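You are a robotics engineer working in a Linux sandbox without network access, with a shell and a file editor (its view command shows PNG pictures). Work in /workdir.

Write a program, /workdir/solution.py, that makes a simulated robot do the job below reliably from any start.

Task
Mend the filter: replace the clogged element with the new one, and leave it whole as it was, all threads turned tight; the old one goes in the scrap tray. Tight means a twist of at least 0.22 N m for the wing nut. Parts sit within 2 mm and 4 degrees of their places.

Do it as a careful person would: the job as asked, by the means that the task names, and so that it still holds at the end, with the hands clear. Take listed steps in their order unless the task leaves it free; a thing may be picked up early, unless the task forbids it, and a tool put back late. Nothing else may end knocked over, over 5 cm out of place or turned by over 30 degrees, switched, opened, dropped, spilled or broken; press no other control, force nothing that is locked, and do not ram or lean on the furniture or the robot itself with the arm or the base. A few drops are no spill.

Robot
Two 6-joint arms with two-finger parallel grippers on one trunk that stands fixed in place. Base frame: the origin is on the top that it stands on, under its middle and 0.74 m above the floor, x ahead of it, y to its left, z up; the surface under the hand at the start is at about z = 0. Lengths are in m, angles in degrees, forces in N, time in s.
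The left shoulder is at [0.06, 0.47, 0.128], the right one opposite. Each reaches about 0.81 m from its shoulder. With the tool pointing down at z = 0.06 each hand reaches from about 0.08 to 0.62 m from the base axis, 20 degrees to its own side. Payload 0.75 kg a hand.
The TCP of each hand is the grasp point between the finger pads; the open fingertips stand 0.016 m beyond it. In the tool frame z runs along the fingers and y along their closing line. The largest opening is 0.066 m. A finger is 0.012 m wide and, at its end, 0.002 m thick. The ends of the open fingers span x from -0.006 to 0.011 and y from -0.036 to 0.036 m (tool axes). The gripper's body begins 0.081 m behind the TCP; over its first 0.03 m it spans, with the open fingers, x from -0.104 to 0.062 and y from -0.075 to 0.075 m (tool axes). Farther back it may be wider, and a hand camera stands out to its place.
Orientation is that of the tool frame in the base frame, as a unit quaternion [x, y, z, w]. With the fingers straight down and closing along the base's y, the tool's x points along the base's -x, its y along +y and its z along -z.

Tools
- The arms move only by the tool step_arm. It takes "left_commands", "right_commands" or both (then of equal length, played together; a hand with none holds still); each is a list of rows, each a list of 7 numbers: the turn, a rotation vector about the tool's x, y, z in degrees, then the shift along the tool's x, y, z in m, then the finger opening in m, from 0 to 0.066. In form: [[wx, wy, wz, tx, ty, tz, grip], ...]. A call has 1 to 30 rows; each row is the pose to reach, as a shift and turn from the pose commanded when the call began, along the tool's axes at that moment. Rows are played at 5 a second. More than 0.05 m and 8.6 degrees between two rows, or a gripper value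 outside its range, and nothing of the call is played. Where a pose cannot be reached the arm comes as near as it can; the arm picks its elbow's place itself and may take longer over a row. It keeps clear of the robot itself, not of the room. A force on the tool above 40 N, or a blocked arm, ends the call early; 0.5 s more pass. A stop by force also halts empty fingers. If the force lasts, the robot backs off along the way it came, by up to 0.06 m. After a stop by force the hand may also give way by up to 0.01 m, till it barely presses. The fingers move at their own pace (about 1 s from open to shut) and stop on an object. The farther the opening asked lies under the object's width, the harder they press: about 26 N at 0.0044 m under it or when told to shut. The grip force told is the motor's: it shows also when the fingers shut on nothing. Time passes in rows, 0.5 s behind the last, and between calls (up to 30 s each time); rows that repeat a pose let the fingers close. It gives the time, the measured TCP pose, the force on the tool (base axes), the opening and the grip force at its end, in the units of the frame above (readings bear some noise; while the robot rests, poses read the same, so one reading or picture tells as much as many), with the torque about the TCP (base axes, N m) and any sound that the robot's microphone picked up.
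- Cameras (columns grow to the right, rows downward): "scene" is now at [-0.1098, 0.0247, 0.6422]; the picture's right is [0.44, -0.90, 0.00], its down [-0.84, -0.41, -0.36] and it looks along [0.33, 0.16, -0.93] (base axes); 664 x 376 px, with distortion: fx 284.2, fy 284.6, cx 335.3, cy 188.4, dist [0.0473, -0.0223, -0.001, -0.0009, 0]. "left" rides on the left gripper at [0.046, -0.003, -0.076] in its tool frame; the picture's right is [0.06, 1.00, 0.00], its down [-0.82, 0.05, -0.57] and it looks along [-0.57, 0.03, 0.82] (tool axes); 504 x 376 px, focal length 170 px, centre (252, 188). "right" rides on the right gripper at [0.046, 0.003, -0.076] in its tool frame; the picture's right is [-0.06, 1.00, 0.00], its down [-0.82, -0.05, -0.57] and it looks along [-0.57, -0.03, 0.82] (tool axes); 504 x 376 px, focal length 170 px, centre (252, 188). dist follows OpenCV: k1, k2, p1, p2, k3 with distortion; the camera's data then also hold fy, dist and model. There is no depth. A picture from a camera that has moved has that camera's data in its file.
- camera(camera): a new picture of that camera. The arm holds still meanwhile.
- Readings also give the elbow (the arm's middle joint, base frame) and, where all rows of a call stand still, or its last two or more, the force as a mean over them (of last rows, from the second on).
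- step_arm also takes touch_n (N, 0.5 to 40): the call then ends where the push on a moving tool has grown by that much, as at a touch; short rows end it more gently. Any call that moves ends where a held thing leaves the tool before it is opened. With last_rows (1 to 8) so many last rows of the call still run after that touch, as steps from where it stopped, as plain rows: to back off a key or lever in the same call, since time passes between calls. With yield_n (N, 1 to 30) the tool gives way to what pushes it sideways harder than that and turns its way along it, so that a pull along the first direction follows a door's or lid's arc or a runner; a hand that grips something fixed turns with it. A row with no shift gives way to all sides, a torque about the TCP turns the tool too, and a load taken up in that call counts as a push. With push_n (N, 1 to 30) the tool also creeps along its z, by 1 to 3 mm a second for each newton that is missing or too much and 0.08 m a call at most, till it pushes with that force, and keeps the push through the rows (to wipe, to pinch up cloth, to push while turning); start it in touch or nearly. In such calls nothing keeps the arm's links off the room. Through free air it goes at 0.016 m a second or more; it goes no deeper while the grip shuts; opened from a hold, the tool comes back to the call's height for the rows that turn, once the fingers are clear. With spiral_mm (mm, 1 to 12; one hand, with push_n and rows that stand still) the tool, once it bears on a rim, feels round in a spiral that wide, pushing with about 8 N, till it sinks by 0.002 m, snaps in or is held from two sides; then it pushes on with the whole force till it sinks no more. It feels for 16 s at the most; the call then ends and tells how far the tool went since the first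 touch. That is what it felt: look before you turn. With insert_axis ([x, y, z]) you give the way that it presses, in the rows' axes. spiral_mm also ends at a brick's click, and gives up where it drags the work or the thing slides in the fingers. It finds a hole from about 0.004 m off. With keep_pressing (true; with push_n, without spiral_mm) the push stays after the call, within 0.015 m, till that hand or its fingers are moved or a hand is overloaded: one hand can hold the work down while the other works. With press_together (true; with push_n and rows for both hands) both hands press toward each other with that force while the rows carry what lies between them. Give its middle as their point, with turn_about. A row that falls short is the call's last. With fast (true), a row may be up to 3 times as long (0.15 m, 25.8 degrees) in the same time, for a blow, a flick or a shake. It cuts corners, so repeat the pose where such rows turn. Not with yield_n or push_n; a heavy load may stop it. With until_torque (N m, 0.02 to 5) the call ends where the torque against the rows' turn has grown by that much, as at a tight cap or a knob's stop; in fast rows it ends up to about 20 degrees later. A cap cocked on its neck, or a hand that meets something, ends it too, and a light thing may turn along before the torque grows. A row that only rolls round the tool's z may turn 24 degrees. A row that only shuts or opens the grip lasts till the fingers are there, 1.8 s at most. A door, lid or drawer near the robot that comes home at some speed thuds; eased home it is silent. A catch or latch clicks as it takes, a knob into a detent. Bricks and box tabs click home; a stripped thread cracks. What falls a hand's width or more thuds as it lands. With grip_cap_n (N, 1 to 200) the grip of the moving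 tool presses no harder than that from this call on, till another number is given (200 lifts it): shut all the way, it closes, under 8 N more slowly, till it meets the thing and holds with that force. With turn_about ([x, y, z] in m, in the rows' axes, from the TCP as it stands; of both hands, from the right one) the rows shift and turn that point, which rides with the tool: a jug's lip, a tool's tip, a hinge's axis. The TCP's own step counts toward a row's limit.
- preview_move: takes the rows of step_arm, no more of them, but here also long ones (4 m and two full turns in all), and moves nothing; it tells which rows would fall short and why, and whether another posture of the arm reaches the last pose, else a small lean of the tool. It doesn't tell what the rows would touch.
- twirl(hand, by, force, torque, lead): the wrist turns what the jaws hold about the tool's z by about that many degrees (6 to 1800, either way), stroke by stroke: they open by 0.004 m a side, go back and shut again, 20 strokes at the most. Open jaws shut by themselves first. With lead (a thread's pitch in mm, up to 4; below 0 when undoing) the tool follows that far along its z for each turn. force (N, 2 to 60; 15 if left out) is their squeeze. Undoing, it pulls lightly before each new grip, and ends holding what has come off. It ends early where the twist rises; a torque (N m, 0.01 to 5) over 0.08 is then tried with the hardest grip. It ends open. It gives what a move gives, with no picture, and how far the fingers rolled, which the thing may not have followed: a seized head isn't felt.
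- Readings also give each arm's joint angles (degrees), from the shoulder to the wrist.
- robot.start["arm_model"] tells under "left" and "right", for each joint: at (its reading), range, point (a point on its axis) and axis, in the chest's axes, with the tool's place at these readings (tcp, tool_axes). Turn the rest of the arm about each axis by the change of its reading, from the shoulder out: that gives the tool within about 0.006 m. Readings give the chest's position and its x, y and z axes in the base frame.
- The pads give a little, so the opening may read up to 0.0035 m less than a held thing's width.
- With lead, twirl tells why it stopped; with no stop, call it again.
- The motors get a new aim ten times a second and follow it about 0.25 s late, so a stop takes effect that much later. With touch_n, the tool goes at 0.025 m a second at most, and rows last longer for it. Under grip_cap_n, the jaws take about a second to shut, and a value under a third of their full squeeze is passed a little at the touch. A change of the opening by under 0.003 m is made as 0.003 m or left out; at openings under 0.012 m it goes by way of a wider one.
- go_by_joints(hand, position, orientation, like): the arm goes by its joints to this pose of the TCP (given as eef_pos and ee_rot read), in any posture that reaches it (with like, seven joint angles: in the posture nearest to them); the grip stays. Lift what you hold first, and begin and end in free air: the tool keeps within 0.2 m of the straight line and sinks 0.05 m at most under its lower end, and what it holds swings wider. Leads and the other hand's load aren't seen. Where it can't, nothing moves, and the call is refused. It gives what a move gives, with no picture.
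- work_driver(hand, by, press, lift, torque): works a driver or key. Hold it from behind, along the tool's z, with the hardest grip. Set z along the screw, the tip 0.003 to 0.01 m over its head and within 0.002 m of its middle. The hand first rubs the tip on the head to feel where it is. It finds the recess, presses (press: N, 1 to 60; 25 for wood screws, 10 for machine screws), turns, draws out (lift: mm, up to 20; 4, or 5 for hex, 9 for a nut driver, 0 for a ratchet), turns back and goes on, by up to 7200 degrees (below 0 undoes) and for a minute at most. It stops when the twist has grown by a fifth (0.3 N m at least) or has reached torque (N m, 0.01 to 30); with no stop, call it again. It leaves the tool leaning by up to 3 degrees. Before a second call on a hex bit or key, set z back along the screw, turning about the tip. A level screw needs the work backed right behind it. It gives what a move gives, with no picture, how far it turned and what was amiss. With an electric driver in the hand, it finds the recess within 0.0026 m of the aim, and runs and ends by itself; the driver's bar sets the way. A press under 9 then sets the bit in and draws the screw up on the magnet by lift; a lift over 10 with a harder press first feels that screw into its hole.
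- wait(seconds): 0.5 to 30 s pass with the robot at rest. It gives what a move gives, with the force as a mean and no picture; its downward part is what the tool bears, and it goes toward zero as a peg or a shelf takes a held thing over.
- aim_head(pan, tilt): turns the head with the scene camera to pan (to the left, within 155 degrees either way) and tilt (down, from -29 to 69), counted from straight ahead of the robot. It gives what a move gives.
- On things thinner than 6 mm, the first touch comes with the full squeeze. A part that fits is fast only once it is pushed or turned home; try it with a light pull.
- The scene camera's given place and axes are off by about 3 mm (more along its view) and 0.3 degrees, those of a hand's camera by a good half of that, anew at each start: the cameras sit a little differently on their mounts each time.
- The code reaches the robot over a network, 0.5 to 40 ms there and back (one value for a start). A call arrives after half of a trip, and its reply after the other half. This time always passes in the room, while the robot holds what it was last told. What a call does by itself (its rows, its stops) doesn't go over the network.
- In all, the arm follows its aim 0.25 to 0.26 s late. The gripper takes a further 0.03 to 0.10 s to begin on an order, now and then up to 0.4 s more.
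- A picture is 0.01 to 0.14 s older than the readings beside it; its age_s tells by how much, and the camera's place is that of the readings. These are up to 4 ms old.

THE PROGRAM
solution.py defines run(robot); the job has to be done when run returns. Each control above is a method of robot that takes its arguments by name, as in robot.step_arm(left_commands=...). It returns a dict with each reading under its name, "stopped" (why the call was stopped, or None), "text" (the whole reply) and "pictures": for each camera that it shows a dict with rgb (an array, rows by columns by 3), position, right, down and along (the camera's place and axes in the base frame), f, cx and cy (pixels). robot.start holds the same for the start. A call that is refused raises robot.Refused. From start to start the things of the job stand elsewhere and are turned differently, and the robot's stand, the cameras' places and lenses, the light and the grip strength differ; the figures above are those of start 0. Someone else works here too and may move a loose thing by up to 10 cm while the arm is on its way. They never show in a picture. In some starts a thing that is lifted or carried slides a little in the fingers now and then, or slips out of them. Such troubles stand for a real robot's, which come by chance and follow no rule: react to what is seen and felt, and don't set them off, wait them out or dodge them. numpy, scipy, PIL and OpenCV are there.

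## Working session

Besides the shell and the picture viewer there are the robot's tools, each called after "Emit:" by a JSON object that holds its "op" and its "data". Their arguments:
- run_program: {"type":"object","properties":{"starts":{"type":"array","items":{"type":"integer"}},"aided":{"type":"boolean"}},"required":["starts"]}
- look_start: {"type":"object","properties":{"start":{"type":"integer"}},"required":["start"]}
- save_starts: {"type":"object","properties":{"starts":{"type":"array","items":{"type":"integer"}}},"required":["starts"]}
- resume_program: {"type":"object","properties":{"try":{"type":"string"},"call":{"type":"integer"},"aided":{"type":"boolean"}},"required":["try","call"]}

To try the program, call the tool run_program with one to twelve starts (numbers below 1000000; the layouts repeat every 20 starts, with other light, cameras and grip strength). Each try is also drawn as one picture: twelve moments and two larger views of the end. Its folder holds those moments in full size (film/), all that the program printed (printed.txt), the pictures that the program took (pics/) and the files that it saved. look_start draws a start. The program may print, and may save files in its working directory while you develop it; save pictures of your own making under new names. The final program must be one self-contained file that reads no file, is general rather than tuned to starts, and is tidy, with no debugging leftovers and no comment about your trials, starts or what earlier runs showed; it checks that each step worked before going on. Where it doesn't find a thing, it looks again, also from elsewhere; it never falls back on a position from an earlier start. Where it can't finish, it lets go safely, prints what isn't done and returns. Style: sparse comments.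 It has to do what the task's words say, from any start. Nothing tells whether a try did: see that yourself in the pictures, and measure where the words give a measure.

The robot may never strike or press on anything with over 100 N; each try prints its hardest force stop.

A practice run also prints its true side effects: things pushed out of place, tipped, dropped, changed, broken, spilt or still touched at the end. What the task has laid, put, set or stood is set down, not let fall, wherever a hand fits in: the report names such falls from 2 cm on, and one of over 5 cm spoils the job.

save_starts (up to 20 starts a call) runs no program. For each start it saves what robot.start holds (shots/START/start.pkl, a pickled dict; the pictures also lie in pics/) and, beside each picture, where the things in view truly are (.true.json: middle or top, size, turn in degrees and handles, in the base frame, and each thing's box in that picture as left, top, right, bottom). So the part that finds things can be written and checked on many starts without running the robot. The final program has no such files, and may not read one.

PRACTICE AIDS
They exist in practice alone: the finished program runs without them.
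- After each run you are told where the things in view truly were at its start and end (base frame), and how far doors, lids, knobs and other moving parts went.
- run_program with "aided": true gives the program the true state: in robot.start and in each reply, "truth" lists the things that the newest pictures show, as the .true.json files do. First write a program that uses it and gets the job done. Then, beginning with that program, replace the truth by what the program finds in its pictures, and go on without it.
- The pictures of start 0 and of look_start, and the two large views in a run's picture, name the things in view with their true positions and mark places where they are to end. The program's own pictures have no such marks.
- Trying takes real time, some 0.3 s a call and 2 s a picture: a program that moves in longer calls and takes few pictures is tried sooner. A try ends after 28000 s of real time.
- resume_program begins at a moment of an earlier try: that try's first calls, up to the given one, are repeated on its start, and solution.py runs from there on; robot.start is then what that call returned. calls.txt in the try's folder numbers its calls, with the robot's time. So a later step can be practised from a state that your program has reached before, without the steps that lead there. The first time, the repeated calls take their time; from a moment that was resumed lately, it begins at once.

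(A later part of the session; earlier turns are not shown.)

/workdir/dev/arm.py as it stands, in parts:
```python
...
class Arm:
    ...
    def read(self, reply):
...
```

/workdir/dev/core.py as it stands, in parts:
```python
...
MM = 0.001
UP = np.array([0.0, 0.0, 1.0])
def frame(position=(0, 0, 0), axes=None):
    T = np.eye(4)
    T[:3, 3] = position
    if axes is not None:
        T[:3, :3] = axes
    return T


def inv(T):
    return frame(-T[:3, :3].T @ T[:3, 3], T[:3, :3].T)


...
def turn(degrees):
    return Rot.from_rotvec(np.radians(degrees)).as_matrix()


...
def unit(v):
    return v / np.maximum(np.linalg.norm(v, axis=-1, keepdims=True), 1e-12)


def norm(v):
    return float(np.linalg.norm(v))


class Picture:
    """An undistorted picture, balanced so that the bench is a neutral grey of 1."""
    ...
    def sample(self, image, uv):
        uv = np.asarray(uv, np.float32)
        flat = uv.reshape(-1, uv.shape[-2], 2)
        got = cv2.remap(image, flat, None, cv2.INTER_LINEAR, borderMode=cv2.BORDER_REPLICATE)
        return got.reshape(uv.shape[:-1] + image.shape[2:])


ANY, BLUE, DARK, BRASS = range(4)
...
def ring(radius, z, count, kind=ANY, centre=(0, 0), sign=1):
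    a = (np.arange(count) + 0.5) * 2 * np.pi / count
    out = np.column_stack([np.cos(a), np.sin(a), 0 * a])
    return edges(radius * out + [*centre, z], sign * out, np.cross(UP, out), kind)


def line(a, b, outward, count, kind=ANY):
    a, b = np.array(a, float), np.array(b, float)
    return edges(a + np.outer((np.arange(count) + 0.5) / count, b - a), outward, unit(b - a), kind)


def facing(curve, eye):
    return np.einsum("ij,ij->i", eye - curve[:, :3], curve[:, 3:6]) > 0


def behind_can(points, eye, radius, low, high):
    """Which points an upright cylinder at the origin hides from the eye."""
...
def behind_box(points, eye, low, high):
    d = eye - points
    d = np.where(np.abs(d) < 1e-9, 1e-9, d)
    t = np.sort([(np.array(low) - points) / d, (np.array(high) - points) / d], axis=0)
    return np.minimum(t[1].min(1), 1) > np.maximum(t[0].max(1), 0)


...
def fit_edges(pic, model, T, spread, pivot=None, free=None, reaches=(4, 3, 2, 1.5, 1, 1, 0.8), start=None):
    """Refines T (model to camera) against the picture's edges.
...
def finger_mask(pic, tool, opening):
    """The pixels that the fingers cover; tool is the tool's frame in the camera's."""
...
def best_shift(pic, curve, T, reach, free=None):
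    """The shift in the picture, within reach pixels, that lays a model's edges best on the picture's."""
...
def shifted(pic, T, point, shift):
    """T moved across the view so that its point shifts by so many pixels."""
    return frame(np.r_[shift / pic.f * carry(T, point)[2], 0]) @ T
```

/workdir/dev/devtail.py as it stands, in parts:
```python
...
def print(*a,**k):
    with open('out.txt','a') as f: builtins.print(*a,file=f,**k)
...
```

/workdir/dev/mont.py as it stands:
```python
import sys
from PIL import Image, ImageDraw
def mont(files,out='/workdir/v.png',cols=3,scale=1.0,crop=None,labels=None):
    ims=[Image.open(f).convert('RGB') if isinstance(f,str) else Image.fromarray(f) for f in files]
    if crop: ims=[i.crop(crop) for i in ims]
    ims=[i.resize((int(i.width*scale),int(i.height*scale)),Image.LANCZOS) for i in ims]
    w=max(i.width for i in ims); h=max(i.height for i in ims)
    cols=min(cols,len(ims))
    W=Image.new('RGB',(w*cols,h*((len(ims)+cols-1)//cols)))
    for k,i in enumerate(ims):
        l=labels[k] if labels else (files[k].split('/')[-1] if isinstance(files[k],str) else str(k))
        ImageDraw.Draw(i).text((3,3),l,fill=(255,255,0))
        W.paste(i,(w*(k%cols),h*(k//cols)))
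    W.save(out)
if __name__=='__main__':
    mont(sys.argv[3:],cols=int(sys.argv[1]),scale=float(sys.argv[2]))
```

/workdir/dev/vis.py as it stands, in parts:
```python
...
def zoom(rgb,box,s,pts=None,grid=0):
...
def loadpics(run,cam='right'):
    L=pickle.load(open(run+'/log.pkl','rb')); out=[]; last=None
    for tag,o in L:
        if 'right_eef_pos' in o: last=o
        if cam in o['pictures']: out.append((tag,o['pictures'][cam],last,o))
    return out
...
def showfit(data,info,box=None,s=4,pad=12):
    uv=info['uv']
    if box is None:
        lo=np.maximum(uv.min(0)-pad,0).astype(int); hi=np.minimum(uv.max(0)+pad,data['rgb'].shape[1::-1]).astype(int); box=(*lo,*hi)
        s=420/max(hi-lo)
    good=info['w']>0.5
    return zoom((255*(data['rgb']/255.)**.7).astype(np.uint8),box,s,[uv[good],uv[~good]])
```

View /workdir/v.png

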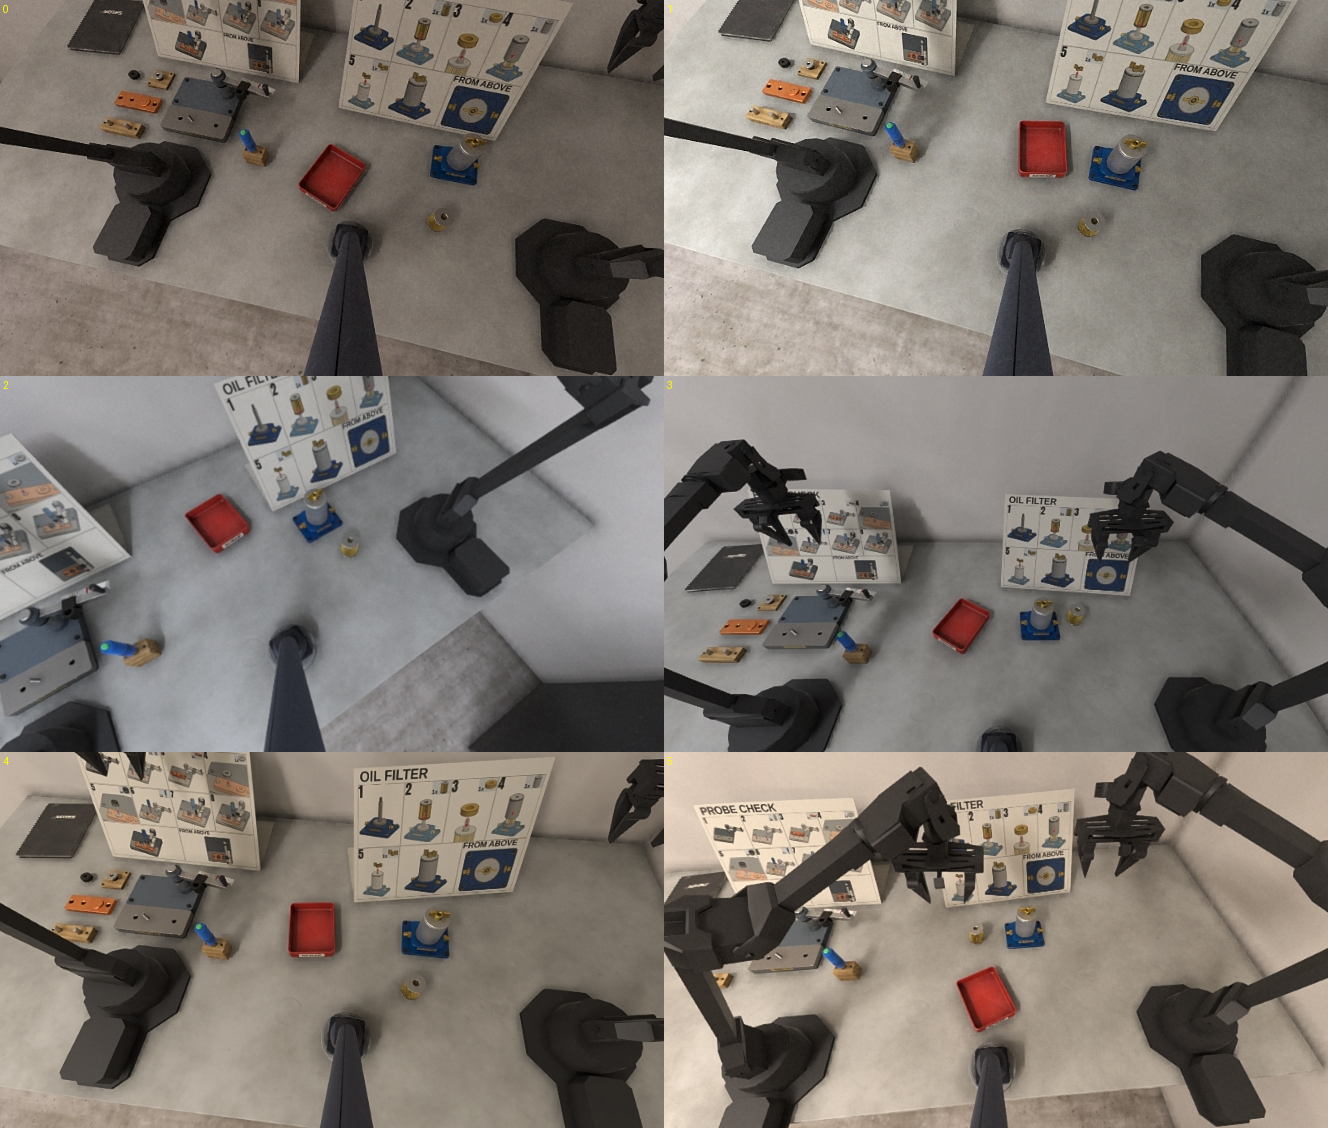

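```bash
cd /workdir && cat > /tmp/a.py <<'E'
from vis import *
P=loadpics('runs/005_start4')
ims=[(255*(p[1]['rgb']/255.)**.7).astype(np.uint8) for p in P]
for i,p in enumerate(P): print(i,p[0],np.array(p[2]['right_eef_pos']),p[2]['right_gripper_width'])
mont(ims,cols=5,scale=.62)
E
./py /tmp/a.py
```

```text
0 start [ 0.3098 -0.1681  0.1669] 0.0167
1 pic [ 0.3089 -0.1701  0.1897] 0.0167
2 pic [ 0.3032 -0.3092  0.0489] 0.0167
3 pic [ 0.3031 -0.3093  0.0221] 0.0167
4 pic [ 0.3013 -0.3104  0.0221] 0.0397
5 pic [ 0.2981 -0.3107  0.1632] 0.0657
6 pic [ 0.3093 -0.1698  0.168 ] 0.0657
7 pic [ 0.3125 -0.1664  0.1329] 0.0657
8 pic [ 0.3124 -0.167   0.0987] 0.0657
9 pic [ 0.3114 -0.1666  0.0978] 0.0555
10 pic [ 0.3089 -0.1694  0.1119] 0.0555
11 pic [ 0.3091 -0.169   0.1387] 0.0555
12 pic [ 0.3091 -0.1686  0.1669] 0.0555
13 pic [ 0.3095 -0.1677  0.1954] 0.0555
14 pic [ 0.2195 -0.2867  0.2094] 0.0552
15 pic [ 0.221  -0.2879  0.0977] 0.0555
16 pic [ 0.221  -0.2876  0.0709] 0.0552
17 pic [ 0.2192 -0.2899  0.0708] 0.066
18 pic [ 0.2169 -0.2909  0.1641] 0.066
19 pic [ 0.3098 -0.1704  0.1688] 0.066
20 pic [ 0.3127 -0.1673  0.1385] 0.066
21 pic [ 0.2703 -0.2287  0.1197] 0.066
```

View /workdir/v.png

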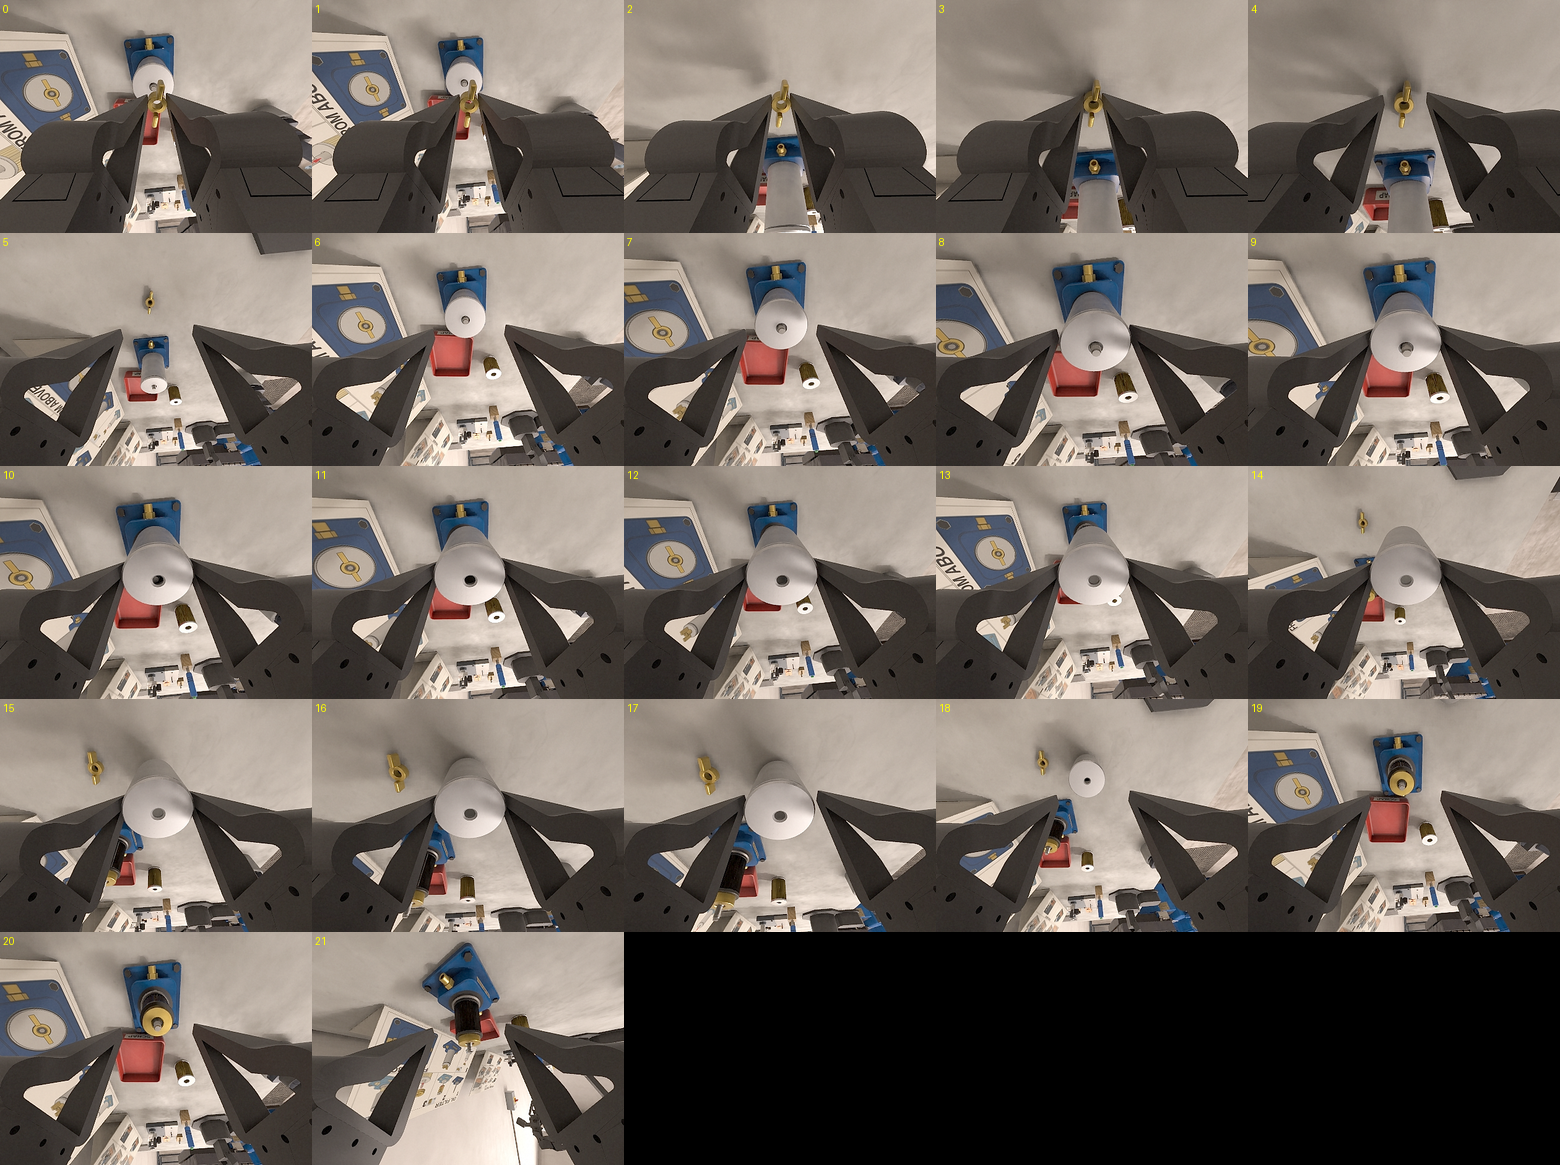

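```bash
cd /workdir && cat > /tmp/a.py <<'E'
from vis import *
P=loadpics('runs/006_start4')
ims=[(255*(p[1]['rgb']/255.)**.7).astype(np.uint8) for p in P]
for i,p in enumerate(P): print(i,p[0],np.array(p[2]['right_eef_pos']),p[2]['right_gripper_width'])
mont(ims,cols=7,scale=.8,crop=(120,0,390,300))
E
./py /tmp/a.py
```

```text
0 pic [ 0.313  -0.1672  0.107 ] 0.0561
1 pic [ 0.3116 -0.1664  0.1063] 0.0329
2 pic [ 0.3093 -0.1682  0.1531] 0.0329
3 pic [ 0.362  -0.2891  0.0333] 0.0329
4 pic [ 0.3608 -0.2897  0.0175] 0.0325
5 pic [ 0.3554 -0.2922  0.062 ] 0.0657
6 pic [ 0.3083 -0.1715  0.1487] 0.0657
7 pic [ 0.3124 -0.1676  0.083 ] 0.0657
8 pic [ 0.3113 -0.1672  0.083 ] 0.0397
9 pic [ 0.3092 -0.1692  0.1803] 0.0397
10 pic [ 0.3602 -0.0477  0.1877] 0.0397
11 pic [ 0.3617 -0.0467  0.073 ] 0.0397
12 pic [ 0.3627 -0.0454  0.052 ] 0.0397
13 pic [ 0.3599 -0.0475  0.1589] 0.0657
14 pic [ 0.3091 -0.166   0.1675] 0.0657
15 pic [ 0.3094 -0.1661  0.1457] 0.0657
16 pic [ 0.3095 -0.1665  0.1427] 0.0657
17 pic [ 0.2689 -0.2161  0.1403] 0.0657
18 pic [ 0.2491 -0.1912  0.129 ] 0.0657
19 pic [0.2487 0.006  0.1702] 0.0657
20 pic [0.2512 0.0098 0.0967] 0.0657
21 pic [0.2515 0.0097 0.0522] 0.0657
22 pic [0.2516 0.0096 0.0518] 0.0394
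23 pic [0.2488 0.0063 0.1833] 0.0394
24 pic [ 0.3093 -0.1656  0.1868] 0.0394
25 pic [ 0.3091 -0.1661  0.1711] 0.0394
```

View /workdir/v.png

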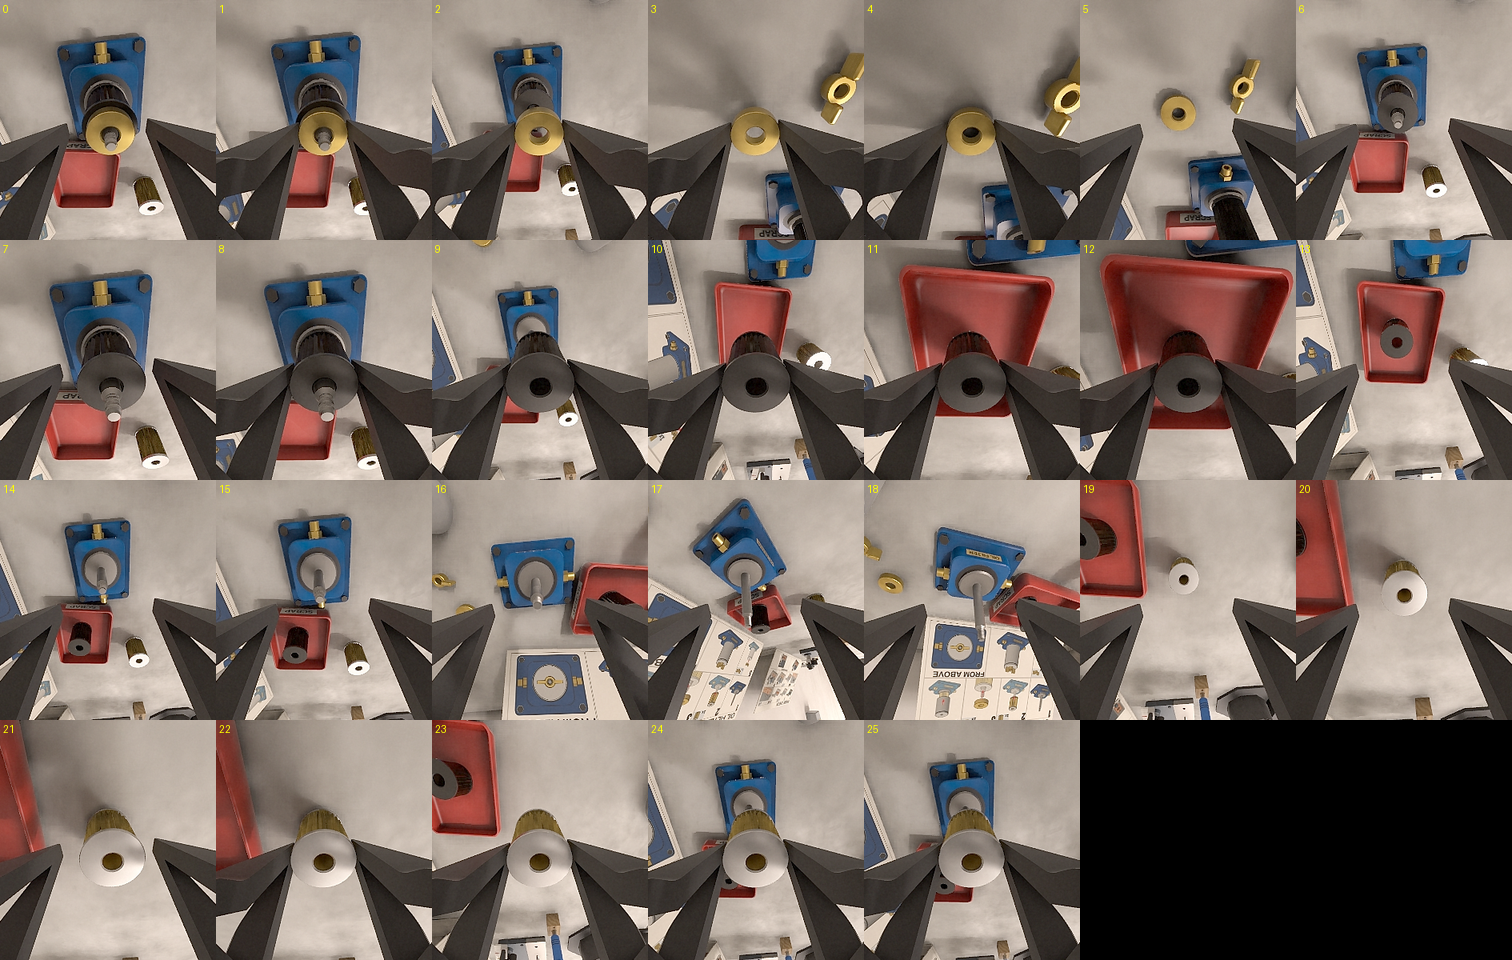

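```bash
cd /workdir && cat > /tmp/a.py <<'E'
from vis import *
g=lambda a:(255*(a/255.)**.7).astype(np.uint8)
S=loadpics('runs/006_start4','scene'); print(len(S))
P=loadpics('runs/005_start4'); Q=loadpics('runs/006_start4'); R=loadpics('runs/007_start1')
ims=[zoom(g(S[-1][1]['rgb']),(330,90,510,230),2.6),zoom(g(P[2][1]['rgb']),(215,120,295,210),4.5),zoom(g(P[4][1]['rgb']),(215,120,295,210),4.5),zoom(g(Q[4][1]['rgb']),(335,60,425,180),3.4)]
for k in [8,9]: ims.append(zoom(g(R[k][1]['rgb']),(200,90,300,190),4))
ims.append(zoom(g(P[14][1]['rgb']),(185,85,325,235),2.7)); ims.append(zoom(g(Q[23][1]['rgb']),(195,100,315,220),3.4))
mont(ims,cols=4)
E
./py /tmp/a.py
```

```text
1
```

View /workdir/v.png

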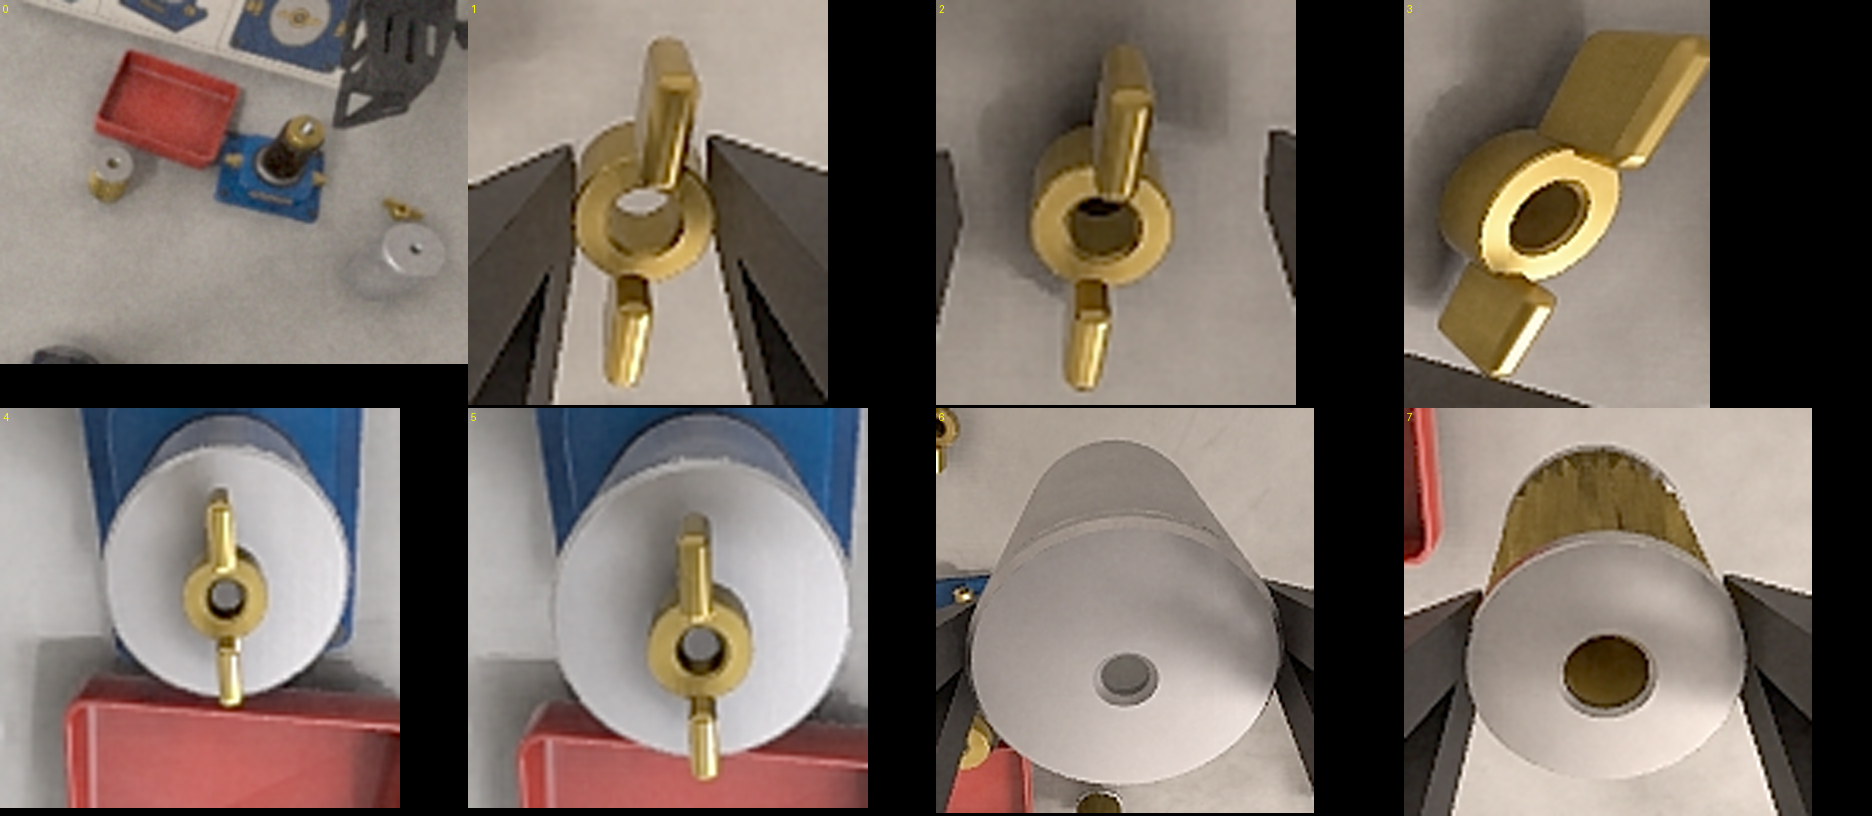

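```bash
cd /workdir && cat > dev/models.py <<'E'


def can_outline(eye, radius, low, high, kind=ANY, count=40):
    """The outline of an upright cylinder as the eye sees it."""
    rim = ring(radius, 0, count, kind)
    front = facing(rim, eye)
    pieces = [(rim + [0, 0, z, 0, 0, up, 0, 0, 0, 0])[front != ((eye[2] - z) * up > 0)] for z, up in ((low, -1), (high, 1))]
    distance = norm(eye[:2])
    if distance > 1.05 * radius:
        length = (high - low) * distance / norm(eye - [0, 0, (low + high) / 2])
        for side in (1, -1):
            a = np.arctan2(eye[1], eye[0]) + side * np.arccos(radius / distance)
            out = np.array([np.cos(a), np.sin(a), 0])
            pieces.append(line(radius * out + low * UP, radius * out + high * UP, out, int(count * length / radius / 6) + 1, kind))
    return np.vstack(pieces)


def box_outline(eye, low, high, kind, spacing):
    pieces, corners, axes = [], np.array([low, high]), np.eye(3)
    for k, i, j in itertools.product(range(3), (0, 1), (0, 1)):
        a, b = (k + 1) % 3, (k + 2) % 3
        start = axes[a] * corners[i] + axes[b] * corners[j] + axes[k] * corners[0]
        first, second = axes[a] * (2 * i - 1), axes[b] * (2 * j - 1)
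        if ((eye - start) @ first > 0) != ((eye - start) @ second > 0):
            length = high[k] - low[k]
            pieces.append(line(start, start + axes[k] * length, first + second, int(length / spacing) + 1, kind))
    return np.vstack(pieces)


def rounded(curve, eye, radius):
    side = unit(np.cross(curve[:, 6:9], eye - curve[:, :3]))
    side *= np.sign((side * curve[:, 3:6]).sum(1))[:, None]
    return np.hstack([curve[:, :3] + radius * side, side, curve[:, 6:]])


def beyond(curve, eye):
    return curve[:, :3] + 0.1 * unit(curve[:, :3] - eye)


def face_ring(eye, radius, low, high, count, kind=ANY):
    """A circle on whichever end face the eye sees."""
    if low < eye[2] < high:
        return np.zeros((0, 10))
    return ring(radius, high if eye[2] > high else low, count, kind)


def nut_edges(eye, G=(9, 0, 12, 4.6, 9, 20, 1.2, 5, 19, 1.0)):
    r, z0, z1, hole, x0, x1, y, w0, w1, rr = np.array(G) * MM
    wings = [(np.array([x0, -y, w0]), np.array([x1, y, w1])), (np.array([-x1, -y, w0]), np.array([-x0, y, w1]))]
    hub = np.vstack([can_outline(eye, r, z0, z1, BRASS, 28), face_ring(eye, hole, z0, z1, 14, DARK)])
    pieces = []
    for low, high in wings:
        hub = hub[~behind_box(np.where(hub[:, 9:] == BRASS, beyond(hub, eye), hub[:, :3]), eye, low - 1.6 * rr, high + 1.6 * rr)]
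        wing = rounded(box_outline(eye, low, high, BRASS, 1.7 * MM), eye, rr)
        pieces.append(wing[~behind_can(beyond(wing, eye), eye, r + 0.6 * MM, z0, z1)])
    return np.vstack([hub, *pieces])


def collar_edges(eye, G=(17, 0, 10, 6)):
    r, z0, z1, hole = np.array(G) * MM
    return np.vstack([can_outline(eye, r, z0, z1, BRASS), face_ring(eye, hole, z0, z1, 14)])


def element_edges(eye, kind, G=(21, 54, 56, 6, 20, 2)):
    r, z0, z1, hole, pr, p0 = np.array(G) * MM
    pleats = can_outline(eye, pr, p0, z0, kind)
    return np.vstack([pleats, face_ring(eye, r, 0, z1, 40), face_ring(eye, hole, 0, z1, 14, DARK)])


def cover_edges(eye, G=(27, 1, 76, 1.0, 5.25, 78)):
    r, z0, z1, rr, hole, top = np.array(G) * MM
    return np.vstack([rounded(can_outline(eye, r, z0, z1, ANY, 56), eye, rr), face_ring(eye, hole, -1, top, 12, DARK)])
E
cat > /tmp/a.py <<'E'
from vis import *
exec(open('dev/models.py').read())
_,M=pickle.load(open('dev/fing.pkl','rb'))
P=loadpics('runs/005_start4'); Q=loadpics('runs/006_start4'); R=loadpics('runs/007_start1')
new=lambda e:element_edges(e,BRASS); old=lambda e:element_edges(e,DARK)
def held(x,z,yaw=0): return frame([x,0,z],turn([0,0,yaw])@np.diag([1.,-1,-1]))
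cases=[(P[2],4,nut_edges,held(.002,.02,13)),(P[4],4,nut_edges,held(.002,.02,13)),(R[8],1,nut_edges,held(0,.042)),(Q[3],4,collar_edges,held(0,.016)),(Q[1],4,collar_edges,held(0,.016)),
(P[14],4,cover_edges,held(0,.07)),(P[13],4,cover_edges,held(0,.07)),(P[18],4,cover_edges,held(0,.164)),(Q[23],4,new,held(0,.052)),(Q[25],4,new,held(0,.052)),(Q[20],4,new,held(0,.097)),(Q[11],4,old,held(0,.05))]
ims=[]
for it,s,mod,H in cases:
    p=Picture(it[1]); Mi=inv(M[(s,'right')]); T0=Mi@H
    mask=finger_mask(p,Mi,it[2]['right_gripper_width']); free=lambda pts,uv:p.sample(mask,uv)<.1
    sh,sc=best_shift(p,mod(inv(T0)[:3,3]),T0,15,free); T1=shifted(p,T0,[0,0,.01],sh)
    T,share,info=fit_edges(p,mod,T0,[.005]*3+[3,3,15 if mod is nut_edges else .01],free=free,start=T1)
    X=inv(Mi)@T; print(round(sc,2),round(share,2),(X[:3,3]*1000).round(1),(np.degrees(X[:2,2])).round(1),np.sqrt(np.diag(np.linalg.inv(info['H'])))*[1000,1000,1000,1,1,1])
    ims.append(showfit(it[1],info,pad=6))
mont(ims,cols=4)
E
./py /tmp/a.py
```

```text
0.52 0.77 [-0.5 -0.1 21. ] [-0.5  1.6] [0.5402 0.2535 1.0301 1.0016 1.7514 0.3609]
0.6 0.86 [-2.  -1.4 23.5] [0.1 0.7] [0.4726 0.2031 0.6735 0.9547 1.7713 0.3548]
0.38 0.39 [ 4.6  3.1 44.1] [-0.1 -0.9] [1.1691 0.2507 4.1978 1.2228 2.591  0.6039]
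0.66 0.67 [-0.2 -0.2 19.1] [-0.3 -0.3] [0.3902 0.1947 0.6202 1.8759 2.2988 0.01  ]
0.6 0.55 [-0.4 -0.2 19.4] [-0.6 -0.2] [0.4225 0.2753 0.6994 2.5489 2.4773 0.01  ]
0.59 0.93 [ 0.7 -2.1 70.9] [-0.9  1.9] [0.1437 0.1937 0.2052 0.2441 0.2407 0.01  ]
0.61 0.86 [ 0.7 -2.1 70.8] [-0.9  1.9] [0.1575 0.2057 0.2205 0.2574 0.259  0.01  ]
0.5 0.87 [ -1.5 -12.9 167.5] [-1.7  3.1] [0.3601 0.5727 0.9704 0.4869 0.4017 0.01  ]
0.45 0.63 [ 1.5 -1.4 54.4] [-0.4  1.5] [0.217  0.2414 0.335  0.3543 0.2511 0.01  ]
0.56 0.71 [ 1.2 -1.2 54.6] [-0.3  1.2] [0.2332 0.2625 0.3218 0.3558 0.2593 0.01  ]
0.4 0.48 [ 2.4 -0.7 99.1] [-1.1  1.5] [0.329  0.3432 0.8228 0.4443 0.3944 0.01  ]
0.54 0.63 [ 0.6 -1.  49.5] [0.3 1.3] [0.2356 0.2819 0.2678 0.4156 0.2626 0.01  ]
```

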